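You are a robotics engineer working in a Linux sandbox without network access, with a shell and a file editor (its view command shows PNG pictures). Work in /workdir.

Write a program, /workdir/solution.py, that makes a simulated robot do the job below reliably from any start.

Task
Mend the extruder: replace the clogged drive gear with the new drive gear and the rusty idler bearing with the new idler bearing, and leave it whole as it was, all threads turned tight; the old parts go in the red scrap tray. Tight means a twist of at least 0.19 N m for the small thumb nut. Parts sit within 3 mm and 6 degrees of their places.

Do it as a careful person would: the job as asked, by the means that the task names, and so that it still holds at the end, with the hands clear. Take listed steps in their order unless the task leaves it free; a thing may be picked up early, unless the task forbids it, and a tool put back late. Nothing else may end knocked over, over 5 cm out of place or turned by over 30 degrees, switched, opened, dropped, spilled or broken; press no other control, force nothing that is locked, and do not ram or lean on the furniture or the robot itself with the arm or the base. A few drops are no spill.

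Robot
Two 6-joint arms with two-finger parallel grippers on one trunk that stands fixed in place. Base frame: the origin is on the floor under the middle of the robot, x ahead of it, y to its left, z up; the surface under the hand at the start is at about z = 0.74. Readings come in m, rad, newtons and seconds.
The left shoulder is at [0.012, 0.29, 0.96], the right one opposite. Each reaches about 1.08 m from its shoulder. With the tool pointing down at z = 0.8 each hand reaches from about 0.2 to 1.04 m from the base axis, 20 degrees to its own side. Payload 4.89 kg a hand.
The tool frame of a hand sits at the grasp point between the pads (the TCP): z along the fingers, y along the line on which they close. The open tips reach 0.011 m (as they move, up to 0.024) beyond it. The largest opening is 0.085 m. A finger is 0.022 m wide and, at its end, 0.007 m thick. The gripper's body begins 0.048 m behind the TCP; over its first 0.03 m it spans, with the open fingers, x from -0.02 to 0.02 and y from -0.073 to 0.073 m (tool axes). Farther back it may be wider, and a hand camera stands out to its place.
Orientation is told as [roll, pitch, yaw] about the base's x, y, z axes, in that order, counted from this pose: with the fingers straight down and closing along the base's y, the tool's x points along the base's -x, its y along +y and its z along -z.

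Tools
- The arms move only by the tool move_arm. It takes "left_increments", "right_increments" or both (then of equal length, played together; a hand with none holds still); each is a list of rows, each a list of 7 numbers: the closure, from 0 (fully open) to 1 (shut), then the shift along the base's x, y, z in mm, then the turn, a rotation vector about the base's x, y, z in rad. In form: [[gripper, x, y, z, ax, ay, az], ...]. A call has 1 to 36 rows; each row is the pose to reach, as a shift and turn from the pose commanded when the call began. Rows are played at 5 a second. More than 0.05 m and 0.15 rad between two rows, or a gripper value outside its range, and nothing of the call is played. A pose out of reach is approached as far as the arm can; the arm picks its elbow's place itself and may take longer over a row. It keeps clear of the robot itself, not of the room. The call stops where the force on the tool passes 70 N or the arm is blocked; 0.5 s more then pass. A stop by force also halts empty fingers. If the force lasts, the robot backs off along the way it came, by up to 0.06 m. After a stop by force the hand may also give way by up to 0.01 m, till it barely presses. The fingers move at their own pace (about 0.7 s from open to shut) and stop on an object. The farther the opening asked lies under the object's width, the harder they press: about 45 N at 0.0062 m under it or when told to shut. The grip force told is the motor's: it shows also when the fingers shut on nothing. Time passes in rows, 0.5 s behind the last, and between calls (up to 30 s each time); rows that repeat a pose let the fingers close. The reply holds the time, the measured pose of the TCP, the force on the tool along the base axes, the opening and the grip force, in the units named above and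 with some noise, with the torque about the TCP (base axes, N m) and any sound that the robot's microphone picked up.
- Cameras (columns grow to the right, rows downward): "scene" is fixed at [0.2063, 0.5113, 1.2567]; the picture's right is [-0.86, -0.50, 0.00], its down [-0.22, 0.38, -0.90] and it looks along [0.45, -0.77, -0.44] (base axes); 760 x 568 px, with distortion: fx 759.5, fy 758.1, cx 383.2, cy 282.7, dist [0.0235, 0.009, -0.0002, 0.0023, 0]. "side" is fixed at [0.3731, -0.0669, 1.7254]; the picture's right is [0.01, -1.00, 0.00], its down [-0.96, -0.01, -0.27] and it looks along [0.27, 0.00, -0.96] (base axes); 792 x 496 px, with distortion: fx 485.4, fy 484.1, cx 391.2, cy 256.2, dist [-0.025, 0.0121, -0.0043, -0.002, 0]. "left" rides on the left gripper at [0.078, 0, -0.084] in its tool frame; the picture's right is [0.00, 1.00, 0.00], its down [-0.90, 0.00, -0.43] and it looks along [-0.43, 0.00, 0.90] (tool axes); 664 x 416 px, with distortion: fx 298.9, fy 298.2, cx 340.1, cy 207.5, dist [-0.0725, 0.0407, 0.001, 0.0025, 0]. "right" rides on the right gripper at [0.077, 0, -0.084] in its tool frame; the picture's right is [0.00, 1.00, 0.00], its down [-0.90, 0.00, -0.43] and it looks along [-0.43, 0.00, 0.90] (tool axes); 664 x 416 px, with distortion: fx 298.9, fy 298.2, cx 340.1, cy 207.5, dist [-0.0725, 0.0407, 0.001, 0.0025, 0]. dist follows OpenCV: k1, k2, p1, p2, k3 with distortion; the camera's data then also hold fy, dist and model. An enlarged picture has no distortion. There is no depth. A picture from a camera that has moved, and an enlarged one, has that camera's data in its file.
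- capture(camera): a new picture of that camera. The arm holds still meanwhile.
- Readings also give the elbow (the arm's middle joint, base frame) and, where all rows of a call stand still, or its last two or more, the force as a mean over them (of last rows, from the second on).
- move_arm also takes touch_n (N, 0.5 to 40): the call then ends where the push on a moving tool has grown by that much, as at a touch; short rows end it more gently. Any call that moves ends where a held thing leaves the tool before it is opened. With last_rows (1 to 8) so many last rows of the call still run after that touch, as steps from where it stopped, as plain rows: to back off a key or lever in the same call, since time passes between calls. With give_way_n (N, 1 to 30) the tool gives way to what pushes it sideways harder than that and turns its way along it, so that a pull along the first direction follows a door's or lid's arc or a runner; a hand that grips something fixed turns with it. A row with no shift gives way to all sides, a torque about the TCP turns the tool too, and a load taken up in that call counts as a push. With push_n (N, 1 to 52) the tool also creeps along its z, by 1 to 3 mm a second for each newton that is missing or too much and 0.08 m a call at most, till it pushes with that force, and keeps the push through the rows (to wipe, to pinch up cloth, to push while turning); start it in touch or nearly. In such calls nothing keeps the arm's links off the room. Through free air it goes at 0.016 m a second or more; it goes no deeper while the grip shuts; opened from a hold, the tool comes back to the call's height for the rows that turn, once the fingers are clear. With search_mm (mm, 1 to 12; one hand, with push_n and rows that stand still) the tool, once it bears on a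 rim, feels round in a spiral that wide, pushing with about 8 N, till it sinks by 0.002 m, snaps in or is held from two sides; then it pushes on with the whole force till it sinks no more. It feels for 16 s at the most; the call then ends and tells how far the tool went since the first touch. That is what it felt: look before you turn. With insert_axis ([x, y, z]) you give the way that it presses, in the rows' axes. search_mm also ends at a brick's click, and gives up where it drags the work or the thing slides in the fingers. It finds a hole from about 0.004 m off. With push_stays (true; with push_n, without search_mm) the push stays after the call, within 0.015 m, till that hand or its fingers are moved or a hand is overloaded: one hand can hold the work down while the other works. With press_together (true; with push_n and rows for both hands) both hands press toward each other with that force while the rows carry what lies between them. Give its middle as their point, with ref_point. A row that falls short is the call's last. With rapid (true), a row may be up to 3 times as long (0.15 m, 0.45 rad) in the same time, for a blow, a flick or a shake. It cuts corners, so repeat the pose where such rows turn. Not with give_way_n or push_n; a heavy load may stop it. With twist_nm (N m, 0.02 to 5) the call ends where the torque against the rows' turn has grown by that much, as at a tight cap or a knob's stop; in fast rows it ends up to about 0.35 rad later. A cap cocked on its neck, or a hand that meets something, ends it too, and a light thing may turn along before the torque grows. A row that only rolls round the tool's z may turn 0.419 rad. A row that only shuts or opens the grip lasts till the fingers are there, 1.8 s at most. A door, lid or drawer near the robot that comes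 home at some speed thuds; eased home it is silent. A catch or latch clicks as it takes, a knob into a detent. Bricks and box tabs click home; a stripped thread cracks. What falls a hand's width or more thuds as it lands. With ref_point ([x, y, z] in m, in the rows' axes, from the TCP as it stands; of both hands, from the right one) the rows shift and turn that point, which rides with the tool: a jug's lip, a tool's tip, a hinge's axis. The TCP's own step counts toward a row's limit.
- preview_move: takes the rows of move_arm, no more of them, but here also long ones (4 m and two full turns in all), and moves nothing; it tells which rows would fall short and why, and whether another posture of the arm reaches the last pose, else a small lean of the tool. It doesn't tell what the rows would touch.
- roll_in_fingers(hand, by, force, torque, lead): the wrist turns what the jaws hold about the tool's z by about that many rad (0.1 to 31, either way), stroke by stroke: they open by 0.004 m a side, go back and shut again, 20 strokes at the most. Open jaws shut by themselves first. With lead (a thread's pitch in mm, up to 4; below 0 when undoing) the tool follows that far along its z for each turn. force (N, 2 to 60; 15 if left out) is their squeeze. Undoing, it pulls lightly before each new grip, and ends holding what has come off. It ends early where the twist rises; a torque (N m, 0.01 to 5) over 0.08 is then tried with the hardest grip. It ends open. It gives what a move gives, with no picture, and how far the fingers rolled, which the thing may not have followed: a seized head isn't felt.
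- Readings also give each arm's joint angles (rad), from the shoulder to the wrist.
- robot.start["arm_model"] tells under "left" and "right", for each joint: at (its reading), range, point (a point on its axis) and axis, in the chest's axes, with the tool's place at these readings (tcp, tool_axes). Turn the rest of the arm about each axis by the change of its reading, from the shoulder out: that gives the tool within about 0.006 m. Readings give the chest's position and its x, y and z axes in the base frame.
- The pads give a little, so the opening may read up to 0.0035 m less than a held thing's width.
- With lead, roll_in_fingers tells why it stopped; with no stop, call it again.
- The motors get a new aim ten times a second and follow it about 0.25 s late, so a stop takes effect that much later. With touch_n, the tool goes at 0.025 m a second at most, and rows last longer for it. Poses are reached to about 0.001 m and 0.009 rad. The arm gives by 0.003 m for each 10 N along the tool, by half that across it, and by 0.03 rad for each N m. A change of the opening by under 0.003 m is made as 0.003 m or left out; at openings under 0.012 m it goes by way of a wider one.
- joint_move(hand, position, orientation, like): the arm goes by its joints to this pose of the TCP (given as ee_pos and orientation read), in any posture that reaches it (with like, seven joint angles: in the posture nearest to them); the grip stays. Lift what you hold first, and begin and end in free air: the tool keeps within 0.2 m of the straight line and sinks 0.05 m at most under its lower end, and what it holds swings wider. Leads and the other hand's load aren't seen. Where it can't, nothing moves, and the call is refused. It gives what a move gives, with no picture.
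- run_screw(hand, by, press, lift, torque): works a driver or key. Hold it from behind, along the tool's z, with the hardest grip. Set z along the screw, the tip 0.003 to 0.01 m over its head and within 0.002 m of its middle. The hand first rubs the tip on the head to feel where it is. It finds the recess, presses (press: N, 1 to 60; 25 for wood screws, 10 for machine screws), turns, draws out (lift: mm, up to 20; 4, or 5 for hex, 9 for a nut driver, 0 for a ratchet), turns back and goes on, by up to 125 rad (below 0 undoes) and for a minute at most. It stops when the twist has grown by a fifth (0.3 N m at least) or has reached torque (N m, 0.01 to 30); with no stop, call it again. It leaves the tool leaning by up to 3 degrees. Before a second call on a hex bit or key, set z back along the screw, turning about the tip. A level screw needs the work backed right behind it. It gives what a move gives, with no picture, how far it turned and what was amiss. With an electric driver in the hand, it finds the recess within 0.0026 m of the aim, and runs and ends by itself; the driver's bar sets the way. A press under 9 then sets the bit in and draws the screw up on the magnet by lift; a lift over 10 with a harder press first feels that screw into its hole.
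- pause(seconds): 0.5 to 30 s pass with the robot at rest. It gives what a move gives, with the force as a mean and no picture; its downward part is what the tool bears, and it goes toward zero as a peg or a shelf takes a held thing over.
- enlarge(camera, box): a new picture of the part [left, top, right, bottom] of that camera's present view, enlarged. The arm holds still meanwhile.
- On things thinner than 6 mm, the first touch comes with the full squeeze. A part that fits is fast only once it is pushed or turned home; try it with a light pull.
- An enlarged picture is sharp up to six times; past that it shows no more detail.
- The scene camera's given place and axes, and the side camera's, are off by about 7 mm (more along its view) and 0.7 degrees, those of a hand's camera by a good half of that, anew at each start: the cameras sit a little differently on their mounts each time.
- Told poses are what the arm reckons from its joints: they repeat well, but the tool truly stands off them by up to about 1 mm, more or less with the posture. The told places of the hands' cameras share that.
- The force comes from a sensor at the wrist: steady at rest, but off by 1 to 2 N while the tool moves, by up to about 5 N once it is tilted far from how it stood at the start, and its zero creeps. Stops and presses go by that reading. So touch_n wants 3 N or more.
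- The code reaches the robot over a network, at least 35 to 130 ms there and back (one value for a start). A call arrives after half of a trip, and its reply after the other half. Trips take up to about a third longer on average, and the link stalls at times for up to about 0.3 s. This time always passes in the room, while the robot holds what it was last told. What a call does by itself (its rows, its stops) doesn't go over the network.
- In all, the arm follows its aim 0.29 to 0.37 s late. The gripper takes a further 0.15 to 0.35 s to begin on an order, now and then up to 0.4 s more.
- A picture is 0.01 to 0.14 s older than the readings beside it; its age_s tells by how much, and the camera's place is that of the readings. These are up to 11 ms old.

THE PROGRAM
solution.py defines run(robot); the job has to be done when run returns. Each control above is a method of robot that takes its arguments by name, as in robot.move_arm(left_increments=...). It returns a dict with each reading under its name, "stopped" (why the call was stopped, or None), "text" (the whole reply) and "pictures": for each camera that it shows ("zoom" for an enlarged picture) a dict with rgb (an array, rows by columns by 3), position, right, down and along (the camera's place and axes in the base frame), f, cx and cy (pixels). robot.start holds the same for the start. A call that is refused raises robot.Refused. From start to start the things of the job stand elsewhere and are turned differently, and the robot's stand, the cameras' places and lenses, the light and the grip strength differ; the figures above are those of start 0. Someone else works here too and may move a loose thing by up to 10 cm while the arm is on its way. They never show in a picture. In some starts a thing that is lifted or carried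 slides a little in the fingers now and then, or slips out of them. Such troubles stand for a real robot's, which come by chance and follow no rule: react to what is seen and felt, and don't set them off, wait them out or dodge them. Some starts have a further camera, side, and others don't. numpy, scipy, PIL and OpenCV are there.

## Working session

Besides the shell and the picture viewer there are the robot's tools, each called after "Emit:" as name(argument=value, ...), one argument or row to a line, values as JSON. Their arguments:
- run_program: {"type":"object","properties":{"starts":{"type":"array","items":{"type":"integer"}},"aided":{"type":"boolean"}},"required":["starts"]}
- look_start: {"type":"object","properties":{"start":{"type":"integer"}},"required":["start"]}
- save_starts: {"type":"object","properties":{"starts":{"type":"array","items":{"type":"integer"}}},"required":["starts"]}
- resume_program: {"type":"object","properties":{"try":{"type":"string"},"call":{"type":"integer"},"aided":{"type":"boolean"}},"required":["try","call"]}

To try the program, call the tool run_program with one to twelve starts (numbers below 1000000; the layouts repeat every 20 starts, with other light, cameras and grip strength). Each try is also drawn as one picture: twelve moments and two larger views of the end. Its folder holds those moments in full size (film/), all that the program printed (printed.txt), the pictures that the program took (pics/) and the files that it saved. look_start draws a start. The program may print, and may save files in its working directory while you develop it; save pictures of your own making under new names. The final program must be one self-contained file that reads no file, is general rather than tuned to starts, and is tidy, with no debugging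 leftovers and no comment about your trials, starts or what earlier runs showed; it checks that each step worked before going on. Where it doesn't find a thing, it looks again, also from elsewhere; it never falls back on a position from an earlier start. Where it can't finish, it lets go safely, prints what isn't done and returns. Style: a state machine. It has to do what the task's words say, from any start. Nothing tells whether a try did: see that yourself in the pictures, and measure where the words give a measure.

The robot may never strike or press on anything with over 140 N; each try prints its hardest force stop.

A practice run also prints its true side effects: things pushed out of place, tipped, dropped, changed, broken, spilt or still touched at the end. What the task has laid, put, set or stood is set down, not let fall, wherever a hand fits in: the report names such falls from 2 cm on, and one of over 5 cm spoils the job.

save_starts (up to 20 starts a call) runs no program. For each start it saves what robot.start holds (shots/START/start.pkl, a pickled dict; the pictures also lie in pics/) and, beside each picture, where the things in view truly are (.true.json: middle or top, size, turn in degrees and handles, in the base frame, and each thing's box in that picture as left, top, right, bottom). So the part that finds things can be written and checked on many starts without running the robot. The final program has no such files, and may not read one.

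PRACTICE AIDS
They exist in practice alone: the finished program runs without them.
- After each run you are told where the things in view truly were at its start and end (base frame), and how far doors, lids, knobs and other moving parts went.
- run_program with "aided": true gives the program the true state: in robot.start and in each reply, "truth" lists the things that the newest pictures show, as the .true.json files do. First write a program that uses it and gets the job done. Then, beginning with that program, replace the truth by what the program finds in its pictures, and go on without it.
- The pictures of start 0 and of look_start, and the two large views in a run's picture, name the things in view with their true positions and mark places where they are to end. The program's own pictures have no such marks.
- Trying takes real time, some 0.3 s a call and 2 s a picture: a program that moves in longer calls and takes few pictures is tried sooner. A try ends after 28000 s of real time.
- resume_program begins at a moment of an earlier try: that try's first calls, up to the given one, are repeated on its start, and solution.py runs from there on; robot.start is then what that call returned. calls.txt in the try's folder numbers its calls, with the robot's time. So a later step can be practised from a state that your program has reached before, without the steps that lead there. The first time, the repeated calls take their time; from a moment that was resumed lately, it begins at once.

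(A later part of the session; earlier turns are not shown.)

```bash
        arm.move(arm.aim)

    def scrap_part(self, part):
        arm = self.right
        if part.mounted:
            yaw = self.body.pose.yaw + np.pi
            self.hover(arm, self.placed(part).at, yaw, part.width + 8 * MM)
            self.measure_body(arm)
            tight = part is self.old_bearing
            if tight:
                self.hold_down(self.left)
                self.measure_body(arm)
            outward = -6.5 * MM if tight else 7.5 * MM
            grip = self.gripping(part, self.placed(part).at, self.body.pose.yaw + np.pi,
                                 1.0 * MM if tight else 3.5 * MM, outward)
            arm.move(raised(grip, 0.022))
            self.close_on(arm, part, grip)
            free = self.draw_off(arm, part, 42 if tight else 6)
            if not free:
                raise Trouble(f"the {part.name} does not come off")
            if tight:
                arm.move(Pose(at_height(arm.aim.at, arm.table + self.TRAVEL), arm.aim.axes), settle=False)
                self.release_hold(self.left)
        arm = self.fetch(part, self.scrap.pose.at)
        self.hover(arm, self.scrap.pose.at + [0.02, 0, 0], 0.0)
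        fit = self.locate(arm, self.scrap, Pose(at_height(self.scrap.pose.at, arm.table), self.scrap.pose.axes),
                          0.015, 0.06)
        if fit.quality < self.GOOD_FIT:
            self.find(self.scrap)
            raise Trouble("the scrap tray was not where it had been")
        self.scrap.pose = fit.pose
        self.set_down(arm, self.scrap.pose([(22 if part is self.old_gear else -22) * MM, 0, 0]), 0.0)

    def fit_part(self, part):
        if not part.mounted:
            arm = self.fetch(part, self.body.pose.at)
            yaw = self.axis_yaw(arm)
            self.hover(arm, self.body.pose(part.seat.at), yaw)
            self.put_on(arm, part, yaw, max(part.seat.at[2], 66 * MM - self.grip_lift(part)))
            self.let_go(arm, 6 * MM)
            part.mounted = True
        else:
            arm = self.right
            self.hover(arm, self.placed(part).at, self.axis_yaw(arm), part.width + 8 * MM)
            self.measure_body(arm)
        self.press_home(arm, part)

    def press_home(self, arm, part):
        """Press on the part's top with the finger tips, one each side of the peg."""
        outward = np.sign(part.seat.at[0]) * 3 * MM
        top = Pose.level(self.body.pose(part.seat([outward, 0, part.height + finger_length(0)])), self.axis_yaw(arm))
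        start = Pose(at_height(top.at, arm.table + PEG_TOP + part.height + finger_length(0) + 3 * MM), top.axes)
        arm.move(Pose(at_height(arm.aim.at, start.at[2]), arm.aim.axes), settle=False)
        arm.move(start, width=12.5 * MM)
        arm.feel(raised(top, -4 * MM), step=2 * MM)
        for force in (30, 50):
            arm.push(force, 10)
            proud = arm.pose.at[2] - top.at[2]
            if proud < 1 * MM:
                break
        arm.play(arm.line(arm.aim, raised(arm.aim, force * 0.3 * MM + 3 * MM), 3 * MM))
        self.hover(arm, top.at, top.yaw, 0.04)
        if abs(proud) > 1.5 * MM:
            raise Trouble(f"the {part.name} is not in its seat")

    def put_cover_on(self):
        cover = self.cover
        arm = self.fetch(cover, self.body.pose.at)
        yaw = (self.body.pose * cover.seat).yaw - arm.grip.yaw
        self.hover(arm, self.body.pose.at, yaw)
        foot = self.put_on(arm, cover, yaw, DECK_TOP - 4 * MM)
        if foot > DECK_TOP + 1.5 * MM:
            arm.push(12, 6)
            foot = self.body.pose.inverse()(arm.pose(arm.grip.at))[2]
            arm.play([raised(arm.aim, 3 * MM)])
        if foot > DECK_TOP + 1.5 * MM:
            raise Trouble("the cover does not go down onto the deck")
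        self.let_go(arm)
        cover.mounted = True

    def put_nut_on(self, nut):
        if not nut.mounted:
            arm = self.fetch(nut, self.body.pose.at)
            self.hover(arm, self.body.pose(nut.seat.at), 0.0)
            self.put_on(arm, nut, 0.0, COVER_TOP + 6.5 * MM)
            self.let_go(arm)
            nut.mounted = True
        else:
            arm = self.right
        self.hover(arm, self.placed(nut).at, 0.0, nut.width + 10 * MM)
        self.measure_body(arm)
        rise = self.nut_rise(arm, nut)
        self.wind_to(arm, raised(self.wrist_end(arm, nut, rise, 1), 0.025))
        self.close_on(arm, nut, self.wrist_end(arm, nut, rise, 1))
        sweep = 2 * arm.WRIST_RANGE
        lead = self.PITCH * sweep / (2 * np.pi)
        light, wide = nut.width - 3 * MM, nut.width + 8 * MM
        for _ in range(12):
            drop = min(lead, rise)
            rise -= drop
            met = arm.play([arm.aim] + arm.roll(arm.aim, -sweep, -drop), light, twist_nm=0.1)
            arm.set_fingers(wide)
            self.wind_to(arm, self.wrist_end(arm, nut, rise, 1))
            if met and self.tighten(arm, nut):
                break
        else:
            raise Trouble(f"the {nut.name} does not come tight")
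        self.hover(arm, self.placed(nut).at, 0.0)
        self.measure_body(arm)
        if self.nut_rise(arm, nut) > 1.2 * MM:
            raise Trouble(f"the {nut.name} is tight but not down on the cover")

    def nut_rise(self, arm, nut):
        """How far the nut stands above its seat on the stud."""
        seat = self.placed(nut)
        view = arm.look(seat(padded(np.vstack([nut.hull, nut.hull + 12 * MM * UP]), 3 * MM)))
        guesses = [seat.nudged(np.r_[rise * UP, yaw * UP])
                   for rise in np.arange(0, 16) * MM for yaw in np.arange(6) * LOBE / 6]
        fit = refine([view], NUT, slide(view, NUT, guesses, 0.0).pose, [0.1 * MM, 0.1 * MM, 0.01, 0, 0, 0.1], 0.8 * MM)
        if fit.quality < 0.45:
            nut.mounted, nut.pose = False, None
            raise Trouble(f"the {nut.name} is not on its stud")
        return max(0.0, fit.pose.at[2] - seat.at[2])

    def tighten(self, arm, nut):
        """Turn in small steps till the twist is enough; False if the nut still runs freely."""
        arm.play([arm.aim] * 2)
        zero = arm.reading("torque")[2]
        arm.set_fingers(0.0)
        twists = []
        for _ in range(16):
            arm.play([arm.aim.nudged(np.r_[0, 0, 0, -0.05 * UP])] * 2)
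            twists.append(arm.reading("torque")[2] - zero)
            if min(twists[-2:]) > self.TIGHT - 0.04 and twists[-1] > self.TIGHT:
                break
        arm.set_fingers(nut.width + 8 * MM)
        tight = np.mean(twists[-2:]) > self.TIGHT_ENOUGH
        if not tight:
            self.wind_to(arm, Pose(arm.aim.at, self.wrist_end(arm, nut, 0.0, 1).axes))
        return tight

    def inspect(self):
        arm = self.right
        self.hover(arm, self.scrap.pose.at + [0.02, 0, 0], 0.0, arm.WIDEST)
        for part in (self.old_gear, self.old_bearing):
            if self.locate(arm, part, part.pose, 8 * MM).quality < 0.45:
                raise Trouble(f"the {part.name} is not where it was put")


def run(robot):
    Job(robot).run()
E
python3 - <<'E'
s=open('/workdir/src/p2_vision.py').read()
s=s.replace('''        clear = np.zeros(self.rgb.shape[:2], np.uint8)
        clear[4:-4, 4:-4] = 1
        for points in blinds:
            cv2.fillConvexPoly(clear, cv2.convexHull(self.project(points).astype(np.int32)), 0)
        self.clear = cv2.erode(clear, np.ones((5, 5), np.uint8)).astype(np.float32)
''','''        self.clear = np.zeros(self.rgb.shape[:2], np.float32)
        self.clear[4:-4, 4:-4] = 1
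        self.clear = self.without(blinds).clear

    def without(self, blinds):
        """The same view with more of it blocked."""
        blocked = np.zeros(self.clear.shape, np.uint8)
        for points in blinds:
            cv2.fillConvexPoly(blocked, cv2.convexHull(self.project(points).astype(np.int32)), 1)
        view = copy(self)
        view.clear = self.clear * (1 - cv2.dilate(blocked, np.ones((5, 5), np.uint8)))
        return view
''')
open('/workdir/src/p2_vision.py','w').write(s)
s=open('/workdir/src/p0_head.py').read()
s=s.replace("from itertools","from copy import copy\nfrom itertools")
open('/workdir/src/p0_head.py','w').write(s)
E
cat > dev/debug.py <<'E'


# ======================= development instrumentation =======================
import pickle as _pk, time as _tm, traceback as _tb, builtins as _bi
_LOG=open('log.txt','w'); _DATA=[]; _T={}; _J=[None]; _T0=_tm.time(); _NC=[0]
np.set_printoptions(suppress=True,linewidth=250)
def _log(*a): _bi.print(*a,file=_LOG,flush=True)
def print(*a):
    t=_J[0].right.readings['clock'] if _J[0] else 0
    _log('##',t,*a)
    if not str(a[0]).startswith('done'): _bi.print(t,*[str(x)[:150] for x in a])
def _r(x,k=1,n=1): return np.round(np.asarray(x,float)*k,n).tolist()
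class _Rob:
    def __init__(s,r): s._r=r; s.start=r.start; s.Refused=r.Refused
    def __getattr__(s,name):
        def f(**k):
            _NC[0]+=1
            o=getattr(s._r,name)(**k); t=o.get('truth') or []
            for x in (t['things'] if isinstance(t,dict) else t): _T[x['name']]=x
            s.last=o
            if name in('capture','enlarge'):
                p=dict(list(o['pictures'].values())[0]); p['png']=cv2.imencode('.png',p.pop('rgb'))[1]; j=_J[0]
                a=getattr(j,k['camera'],None) if j else None
                if isinstance(a,Arm):
                    _DATA.append(dict(call=_NC[0],hand=a.side,pic=p,pos=a.pose.at,R=a.pose.axes@np.diag([-1.,1,-1]),opening=a.opening,mount=(a.mount.at,a.mount.axes),camera=(a.camera.at,a.camera.axes),table=a.table,wood=a.wood,truth=list(t['things'] if isinstance(t,dict) else t),held=a.held and a.held.name,grip=a.grip and (a.grip.at,a.grip.axes),fits=[]))
                _log(f'[{_NC[0]}] pic #{len(_DATA)-1}',name,k.get('box'))
            return o
        return f
def _where():
    return '<'.join([f.name for f in _tb.extract_stack()[::-1] if not f.name.startswith(('_','<')) and f.name not in('f','run')][:3])
_play=Arm.play
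def _play2(s,poses,widths=None,**k):
    try: return _play(s,poses,widths,**k)
    finally:
        o=s.robot.last if hasattr(s.robot,'last') else {}
        extra=' | '.join(l for l in o.get('text','').split('chest axes')[-1].split('\n')[1:] if l and not l.startswith('stopped'))[:200]
        _log(f'[{_NC[0]}]',s.readings['clock'],s.side[0],_where(),len(poses),k or '','p',_r(s.pose.at,1000),'e',_r(s.pose.at-poses[-1].at,1000),'o',_r(s.reading('orientation'),1,3),'F',_r(s.force),'Tz',s.reading('torque')[2],'w',_r(s.opening,1000),s.readings[s.side+'_finger_force'],(o.get('stopped') or '')[:110],extra)
Arm.play=_play2
_refine=refine
def _refine2(views,shape,pose,doubt,reach=1.2*MM):
    f=_refine(views,shape,pose,doubt,reach)
    nm={id(v):k for k,v in globals().items() if isinstance(v,Shape)}.get(id(shape),'BODY')
    _log('    fit',_where(),nm,'q',round(f.quality,2),_r(f.pose.at,1000,2),'rpy',_r(Rotation.from_matrix(f.pose.axes).as_euler('xyz',degrees=True)))
    if _DATA: _DATA[-1]['fits'].append((nm,[tuple(map(float,p)) for p in shape.edges],[tuple(map(float,p)) for p in shape.solids],f.pose.at,f.pose.axes,f.quality,_where()))
    return f
refine=_refine2
def run(robot):
    try:
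        _J[0]=Job(_Rob(robot)); _J[0].run()
    except Exception:
        _log(_tb.format_exc()); _bi.print(_tb.format_exc()[-700:])
    finally:
        _pk.dump(_DATA,open('data.pkl','wb')); _bi.print('real',round(_tm.time()-_T0),'cpu',round(_tm.process_time()),'pics',len(_DATA))
E
cat > build.sh <<'E'
#!/bin/sh
cd /workdir
cat src/p0_head.py src/p1_shapes.py src/p2_vision.py src/p3_arm.py src/p4_job.py > solution.py
[ "$1" = final ] || cat dev/debug.py >> solution.py
python3 -c "import ast;ast.parse(open('solution.py').read())" && wc -l solution.py
E
chmod +x build.sh; ./build.sh
cat > dev/e8.py <<'E'
exec(open('/workdir/dev/v1.py').read())
cal=pickle.load(open('dev/cal.pkl','rb')); ims=[]
for n,f in sets().items():
    D=load(f)
    for d in D:
        if d['tag']!='ahead' or d['hand']!='left' or 'leaflet' not in D[-1]['truth']: continue
        d['truth']=D[-1]['truth']
        c=cal[n,d['hand']]; v=mkview(d,Pose(c[0],c[1])); P=tpose(d,'leaflet')
        g=Pose.level(P([0,-.096,0]),P.yaw+np.pi/2,-LEAFLET_SLOPE)
        a=slide(v,LEAFLET,[g],.01,1*MM); b=refine([v],LEAFLET,a.pose,[.01,.01,.001,.1,.1,.1],6*MM)
        print(n,round(b.quality,2),np.round((b.pose.at-g.at)*1000,1),np.round(np.degrees([b.pose.tilt,b.pose.yaw-g.yaw]),1))
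        ims.append(draw(v,LEAFLET,b.pose))
        for name,S in(('extruder spares tray',SPARES_TRAY),('scrap tray',SCRAP_TRAY)):
            P=tpose(d,name); b=refine([v],S,P,[.01,.01,.002,0,0,.1],2*MM); print('     ',name,round(b.quality,2),np.round((b.pose.at-P.at)*1000,1))
mont(ims[:2],2,900)
E
python3 dev/e8.py
```

```text
1432 solution.py
101 0.92 [-2.5  1.   6.9] [59.9  0.6]
      extruder spares tray 0.83 [-1.3 -0.1  1.2]
      scrap tray 0.98 [  3.6 -11.3  -8.9]
102 1.0 [-1.2 -0.4  4.1] [60. -0.]
      extruder spares tray 0.67 [ 1.6 -0.6  0. ]
      scrap tray 0.99 [  5.6 -11.5 -10.3]
103 1.0 [-1.2  0.2  4.7] [60.2 -0.4]
      extruder spares tray 0.93 [-4.9  0.5  1.8]
      scrap tray 0.79 [ 1.8 -7.1 -5.5]
104 0.97 [-1.1 -1.7  3.9] [60.3 -0.3]
      extruder spares tray 0.9 [-2.8 -1.4 -0.1]
      scrap tray 0.9 [ -0.1 -10.2 -10.2]
105 1.0 [0.4 0.9 5. ] [60.1  0.2]
      extruder spares tray 0.93 [-4.3 -0.2  0.8]
      scrap tray 0.83 [  5.1 -11.4 -11.6]
106 0.95 [ 1.1 -0.5  4.1] [60.4 -0.3]
      extruder spares tray 0.94 [ 0.6 -0.6  0. ]
      scrap tray 0.78 [ 1.6 -2.3 -0.4]
107 1.0 [-3.2 -1.   3.5] [60.1 -0.6]
      extruder spares tray 0.63 [ 1.3 -0.9  0.5]
      scrap tray 0.85 [  2.3 -11.2 -12.8]
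108 1.0 [-3.7 -1.8  4.7] [59.9  0.2]
      extruder spares tray 0.63 [ 3.3  0.5 -5.9]
      scrap tray 0.94 [  1.4 -10.8  -9.5]
109 1.0 [-0.8 -1.3  4.3] [60.1  0.3]
      extruder spares tray 0.92 [  7.   -0.7 -13.7]
      scrap tray 0.94 [ 2.1 -9.1 -7.5]
110 0.96 [ 2.3 -1.1  3.9] [59.8  0.3]
      extruder spares tray 0.84 [-0.6 -0.3 -1.1]
      scrap tray 0.92 [  6.  -11.8 -10.8]
111 1.0 [0.7 0.6 4.2] [59.9  0.7]
      extruder spares tray 0.99 [  8.3   4.7 -18.1]
      scrap tray 0.86 [ 6.9 -7.7 -7.6]
112 1.0 [-0.5  0.   5. ] [60.  -0.2]
      extruder spares tray 0.78 [ 0.3 -2.6 -0. ]
      scrap tray 0.88 [ 5.3 -9.1 -9.1]
113 1.0 [-2.9 -0.8  5.7] [59.9  0.6]
      extruder spares tray 0.9 [-4.3  0.3  0.4]
      scrap tray 0.83 [  6.6 -13.4 -15. ]
114 1.0 [-1.4 -1.3  4.7] [60.   0.2]
      extruder spares tray 0.94 [-3.9 -0.5  0.5]
      scrap tray 0.98 [ 0.6 -2.8 -3.6]
115 0.78 [-2.2  1.1  5.7] [66.4  0.1]
      extruder spares tray 0.79 [ 1.8 -0.3  1.2]
      scrap tray 0.93 [  5.7 -11.6  -9.9]
116 0.96 [-1.4 -0.4  6.5] [60.1  0.3]
      extruder spares tray 0.69 [-0.7 -1.3  0.6]
      scrap tray 1.0 [ 2.8 -6.  -3.8]
```

View /workdir/dev/a.png

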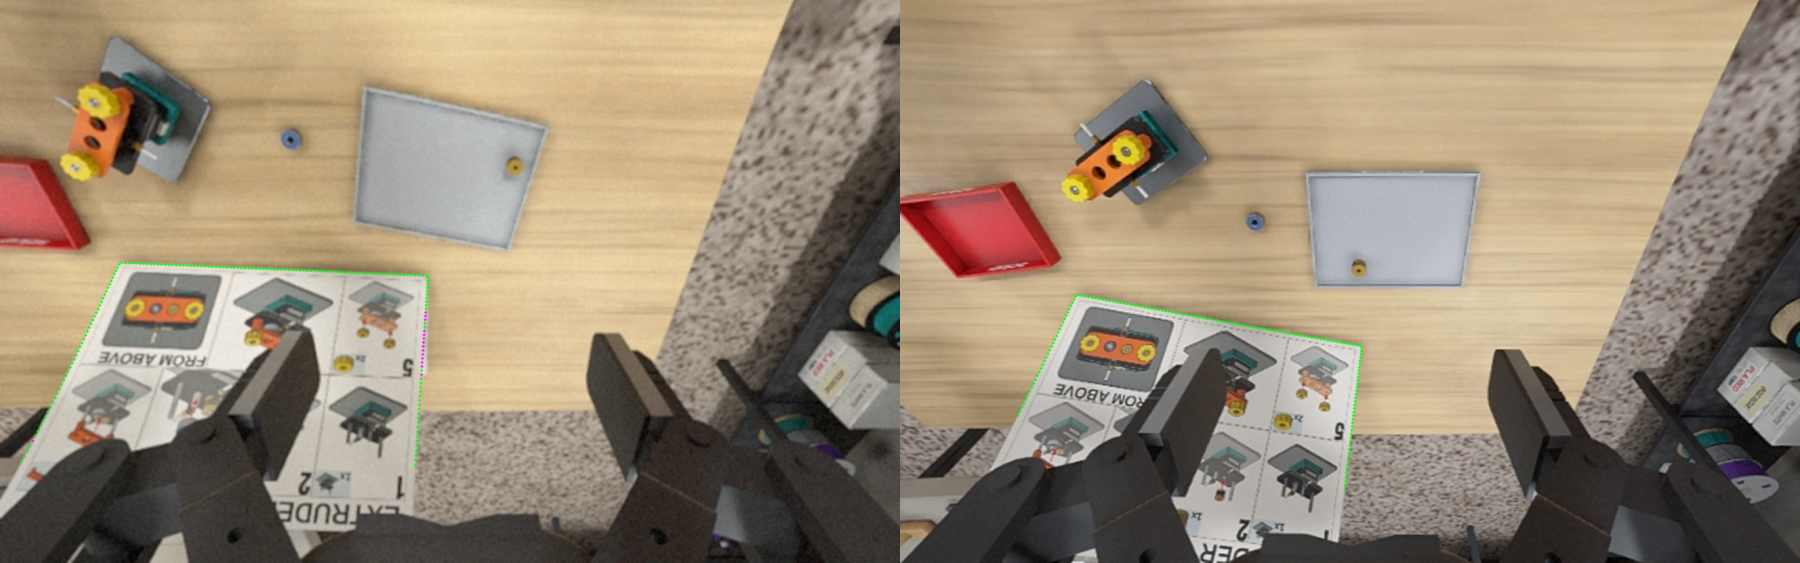

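```bash
cd /workdir && ls && cat build.sh && wc -l src/* dev/*.py && cat src/p0_head.py src/p1_shapes.py
```

```text
build.sh
dev
pics
runs
shots
solution.py
src
start0
#!/bin/sh
cd /workdir
cat src/p0_head.py src/p1_shapes.py src/p2_vision.py src/p3_arm.py src/p4_job.py > solution.py
[ "$1" = final ] || cat dev/debug.py >> solution.py
python3 -c "import ast;ast.parse(open('solution.py').read())" && wc -l solution.py
    82 src/p0_head.py
   182 src/p1_shapes.py
   244 src/p2_vision.py
   157 src/p3_arm.py
   714 src/p4_job.py
    59 dev/base.py
    33 dev/bundle.py
    66 dev/c1.py
    53 dev/debug.py
    16 dev/ds.py
    17 dev/e1.py
    28 dev/e2.py
    26 dev/e3.py
    30 dev/e4.py
    22 dev/e5.py
    21 dev/e6.py
    22 dev/e7.py
    15 dev/e8.py
     9 dev/kin.py
    10 dev/mont.py
    22 dev/ortho.py
    19 dev/t1.py
    36 dev/t10.py
     7 dev/t11.py
    19 dev/t2.py
     8 dev/t3.py
    18 dev/t4.py
    20 dev/t5.py
    30 dev/t6.py
    43 dev/t7.py
    25 dev/t8.py
    43 dev/t9.py
    22 dev/v1.py
  2118 total
"""Mend the extruder: swap its drive gear and its idler bearing for the new ones.

Everything is found with the hand cameras, by fitting outline models to the
edges in their pictures.  A state machine (class Job) takes the extruder apart,
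swaps the parts and puts it together again, and checks each step as it goes.
Lengths are in metres, angles in radians, forces in newtons.
"""
from collections import namedtuple
from copy import copy
from itertools import product

import cv2
import numpy as np
from scipy.spatial.transform import Rotation

MM = 0.001
UP = np.array([0.0, 0.0, 1.0])
TABLE = 0.74


# --------------------------------------------------------------------------
# Poses
# --------------------------------------------------------------------------

def turn(vector):
    return Rotation.from_rotvec(vector).as_matrix()


def turn_vector(matrix):
    return Rotation.from_matrix(matrix).as_rotvec()


def wrap(angle, period=2 * np.pi):
    return (angle + period / 2) % period - period / 2


def heading(angle):
    return np.array([np.cos(angle), np.sin(angle), 0.0])


def norm(vector):
    return np.linalg.norm(vector, axis=-1)


def apart(a, b):
    """Distance between two points as seen from above."""
    return norm(np.asarray(a)[..., :2] - np.asarray(b)[..., :2])


class Pose:
    """A frame: its origin `at` and its `axes` (columns)."""

    def __init__(self, at, axes=np.eye(3)):
        self.at = np.array(at, float)
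        self.axes = axes

    @staticmethod
    def level(at, yaw, pitch=0.0):
        return Pose(at, turn(yaw * UP) @ turn([0.0, pitch, 0.0]))

    @property
    def yaw(self):
        return np.arctan2(-self.axes[0, 1], self.axes[1, 1])

    @property
    def tilt(self):
        return np.arccos(np.clip(self.axes[2, 2], -1.0, 1.0))

    def __call__(self, points):
        return np.asarray(points, float) @ self.axes.T + self.at

    def __mul__(self, other):
        return Pose(self(other.at), self.axes @ other.axes)

    def inverse(self):
        return Pose(-self.axes.T @ self.at, self.axes.T)

    def nudged(self, step):
        """Shifted by step[:3] and turned about its origin by step[3:]."""
        return Pose(self.at + step[:3], turn(step[3:]) @ self.axes)


# --------------------------------------------------------------------------
# Shapes.  Each thing is a set of upright prisms, in a frame at its foot.
# --------------------------------------------------------------------------

LOBE = 2 * np.pi / 10


class Prism(namedtuple("Prism", "x y half_x half_y corner low high")):
    """An upright prism on a rectangle with rounded corners."""

    def side_distance(self, points):
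        dx = np.abs(points[..., 0] - self.x) - self.half_x + self.corner
        dy = np.abs(points[..., 1] - self.y) - self.half_y + self.corner
        outside = np.hypot(np.maximum(dx, 0), np.maximum(dy, 0))
        return outside + np.minimum(np.maximum(dx, dy), 0) - self.corner

    def distance(self, points):
        side = self.side_distance(points)
        rise = np.maximum(self.low - points[..., 2], points[..., 2] - self.high)
        outside = np.hypot(np.maximum(side, 0), np.maximum(rise, 0))
        return outside + np.minimum(np.maximum(side, rise), 0)

    def hides(self, points, eye, margin):
        """Which points it hides, or nearly hides, from an eye above it."""
        hidden = np.zeros(len(points), bool)
        rise = np.maximum(eye[2] - points[:, 2], MM)
        start = np.maximum(self.low, points[:, 2] + 3 * MM)
        for share in np.linspace(0, 1, 6):
            z = start + share * (self.high - start)
            ray = points + (eye - points) * ((z - points[:, 2]) / rise)[:, None]
            hidden |= self.side_distance(ray) < margin
        return hidden & (start < self.high)

    def outline(self, step):
        """Points round it, about `step` apart, and their outward normals."""
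        points, normals = [], []
        core = np.array([self.half_x, self.half_y]) - self.corner
        corners = core * np.array([[1, 1], [-1, 1], [-1, -1], [1, -1], [1, 1]])
        arc = int(np.ceil(np.pi / 2 * self.corner / step))
        if not core.any():
            arc = max(arc, 6)
        for i in range(4):
            for angle in (i + (np.arange(arc) + 0.5) / max(arc, 1)) * np.pi / 2:
                normals.append(heading(angle))
                points.append(corners[i] + self.corner * normals[-1][:2])
            count = int(round(norm(corners[i + 1] - corners[i]) / step))
            for share in (np.arange(count) + 0.5) / max(count, 1):
                normals.append(heading((i + 1) * np.pi / 2))
                points.append(corners[i] + share * (corners[i + 1] - corners[i])
                              + self.corner * normals[-1][:2])
        return np.array(points) + [self.x, self.y], np.array(normals)

    def shell(self, step):
        """Points round it at its bottom, middle and top."""
        rim = self.outline(step)[0] if self.corner else np.array(list(product(
            self.x + self.half_x * np.linspace(-1, 1, 2 + int(self.half_x / step)),
            self.y + self.half_y * np.linspace(-1, 1, 2 + int(self.half_y / step)))))
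        return np.vstack([np.c_[rim, np.full(len(rim), z)] for z in np.linspace(self.low, self.high, 3)])

    def moved(self, shift):
        return self._replace(x=self.x + shift[0], y=self.y + shift[1],
                             low=self.low + shift[2], high=self.high + shift[2])


class Knob(Prism):
    """A round prism with ten lobes, as the thumb nuts have."""

    def outline(self, step):
        def rim(angles):
            from_tip = np.degrees(np.abs(wrap(angles, LOBE)))
            depth = np.interp(from_tip, [4.5, 9, 13.5, 18], [0, 0.58, 1.08, 1.18]) * MM
            return (self.corner - depth)[:, None] * np.c_[np.cos(angles), np.sin(angles)]

        angles = np.arange(80) * LOBE / 8
        normals = np.cross(np.c_[rim(angles + 0.03) - rim(angles - 0.03), 0 * angles], UP)
        return rim(angles) + [self.x, self.y], normals / norm(normals)[:, None]


def block(x, y, half_x, half_y, corner, low, high):
    """A prism, from measures in millimetres."""
    return Prism(*(MM * np.array([x, y, half_x, half_y, corner, low, high], float)))


def rod(x, radius, low, high):
    return block(x, 0, radius, radius, radius, low, high)


def ring(x, radius, height):
    return rod(x, radius, height, height)


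class Shape:
    """`edges` are the prisms whose outlines show; `solids` take up room."""

    def __init__(self, edges, solids, step=1.5 * MM):
        self.edges, self.solids, self.step = edges, solids, step
        outlines = [prism.outline(step) for prism in edges]
        counts = [len(points) for points, _ in outlines]
        self.owner = np.repeat(np.arange(len(edges)), counts)
        self.points = np.vstack([points for points, _ in outlines])
        self.normals = np.vstack([normals for _, normals in outlines])
        self.lows = np.repeat([prism.low for prism in edges], counts)
        self.highs = np.repeat([prism.high for prism in edges], counts)

    def silhouette(self, eye):
        """The outline points that an eye sees, their tangents and their numbers."""
        facing = np.sum(self.normals[:, :2] * (eye[:2] - self.points), axis=1) > 0
        points = np.c_[self.points, np.where(facing, self.lows, self.highs)]
        seen = np.ones(len(points), bool)
        for solid in self.solids:
            own = np.array([edge[:4] == solid[:4] for edge in self.edges])[self.owner]
            seen &= own | ~solid.hides(points, eye, 0.8 * MM)
        return points[seen], np.cross(UP, self.normals[seen]), np.flatnonzero(seen)

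    def distance(self, points):
        return np.min([solid.distance(points) for solid in self.solids], axis=0)


def both(make):
    return [make(-1), make(1)]


STUD_X, PEG_X = 37, 11
DECK_TOP, PEG_TOP, COVER_TOP, STUD_TOP = 54 * MM, 72 * MM, 80 * MM, 95 * MM
TRAY_FLOOR = 4 * MM

# The extruder's x runs from the drive gear's end to the idler bearing's end.
DECK = block(0, 0, 46.9, 23.9, 6.3, 49, 52.7)
BODY_EDGES = ([block(0, 0, 60, 50, 8.5, 6.9, 6.9), DECK]
              + both(lambda end: ring(end * STUD_X, 2, 95.3)))
PEG_EDGES = [ring(-PEG_X, 1.6, 72.3), ring(PEG_X, 2.9, 71.8)]
BODY_SOLIDS = ([block(0, 0, 60, 50, 8.5, 0, 8), block(0, 0, 36, 25, 2, 8, 48), DECK,
                rod(-PEG_X, 2.5, 54, 71.5), rod(PEG_X, 4, 54, 71)]
               + both(lambda end: rod(end * STUD_X, 3, 54, 94.5))
               + both(lambda side: block(0, side * 30, 4, 14, 0, 54, 65)))

COVER_PLATE = block(0, 0, 46.1, 16.1, 8.6, 21, 25.8)
COVER = Shape([COVER_PLATE] + both(lambda end: ring(end * PEG_X, 6.9, 26))
              + both(lambda end: ring(end * STUD_X, 3.6, 26)),
              [COVER_PLATE] + both(lambda end: rod(end * STUD_X, 6.5, 0, 21)))
NUT_RIM = Knob(*rod(0, 12.75, 0.5, 11.7))
NUT = Shape([NUT_RIM, ring(0, 4.84, 12.3), ring(0, 3.2, 12.3)], [NUT_RIM], MM)
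GEAR = Shape([rod(0, 9, 0, 14), ring(0, 9, 14), ring(0, 2.6, 14)], [rod(0, 9, 0, 14)], MM)
BEARING = Shape([rod(0, 11, 0.8, 8.9), ring(0, 9.55, 10.1), ring(0, 5.5, 10.1), ring(0, 4, 9.4)],
                [rod(0, 11, 0, 10)], MM)


def tray(half_x, half_y, wall, height):
    walls = (both(lambda side: block(side * (half_x - wall / 2), 0, wall / 2, half_y, 0, 0, height))
             + both(lambda side: block(0, side * (half_y - wall / 2), half_x, wall / 2, 0, 0, height)))
    return Shape([block(0, 0, half_x, half_y, 0, 0, height)], walls, 5 * MM)


SCRAP_TRAY = tray(70, 55, 6, 24)
SPARES_TRAY = tray(100, 80, 5, 9)

# The leaflet leans back: its x runs up the sheet from the middle of its foot.
LEAFLET_SLOPE = np.radians(63)
LEAFLET = Shape([block(148, 0, 148, 210, 0, 0, 0)], [block(148, 0, 148, 210, 0, -150, 0)], 5 * MM)


def finger_length(opening):
    """How far the finger tips reach beyond the grasp point."""
    return np.interp(opening, [0.02, 0.03, 0.04, 0.06, 0.085],
                     [0.024, 0.0234, 0.0224, 0.0189, 0.0108])


def finger_solids(opening):
    """The fingers in the hand frame: z runs up them, y is the way they close."""
    gap, tip = opening / 2 / MM, -finger_length(opening) / MM
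    return ([block(0, 0, 20, max(60, gap + 33), 0, tip + 60, 78)]
            + both(lambda side: block(0, side * (gap + 3.7), 11, 3.7, 0, tip, tip + 38))
            + both(lambda side: block(0, side * (gap + 10), 10, 4.5, 0, tip + 11, tip + 38))
            + both(lambda side: block(0, side * (gap + 17), 15, 15, 0, tip + 32, tip + 60)))


def hand_points(opening):
    """Points all over the gripper, its camera and the wrist."""
    rest = [rod(0, 42, 78, 170), rod(0, 55, 170, 290), block(-85, 0, 25, 25, 0, 70, 125)]
    return np.vstack([prism.shell(8 * MM) for prism in finger_solids(opening) + rest])
```

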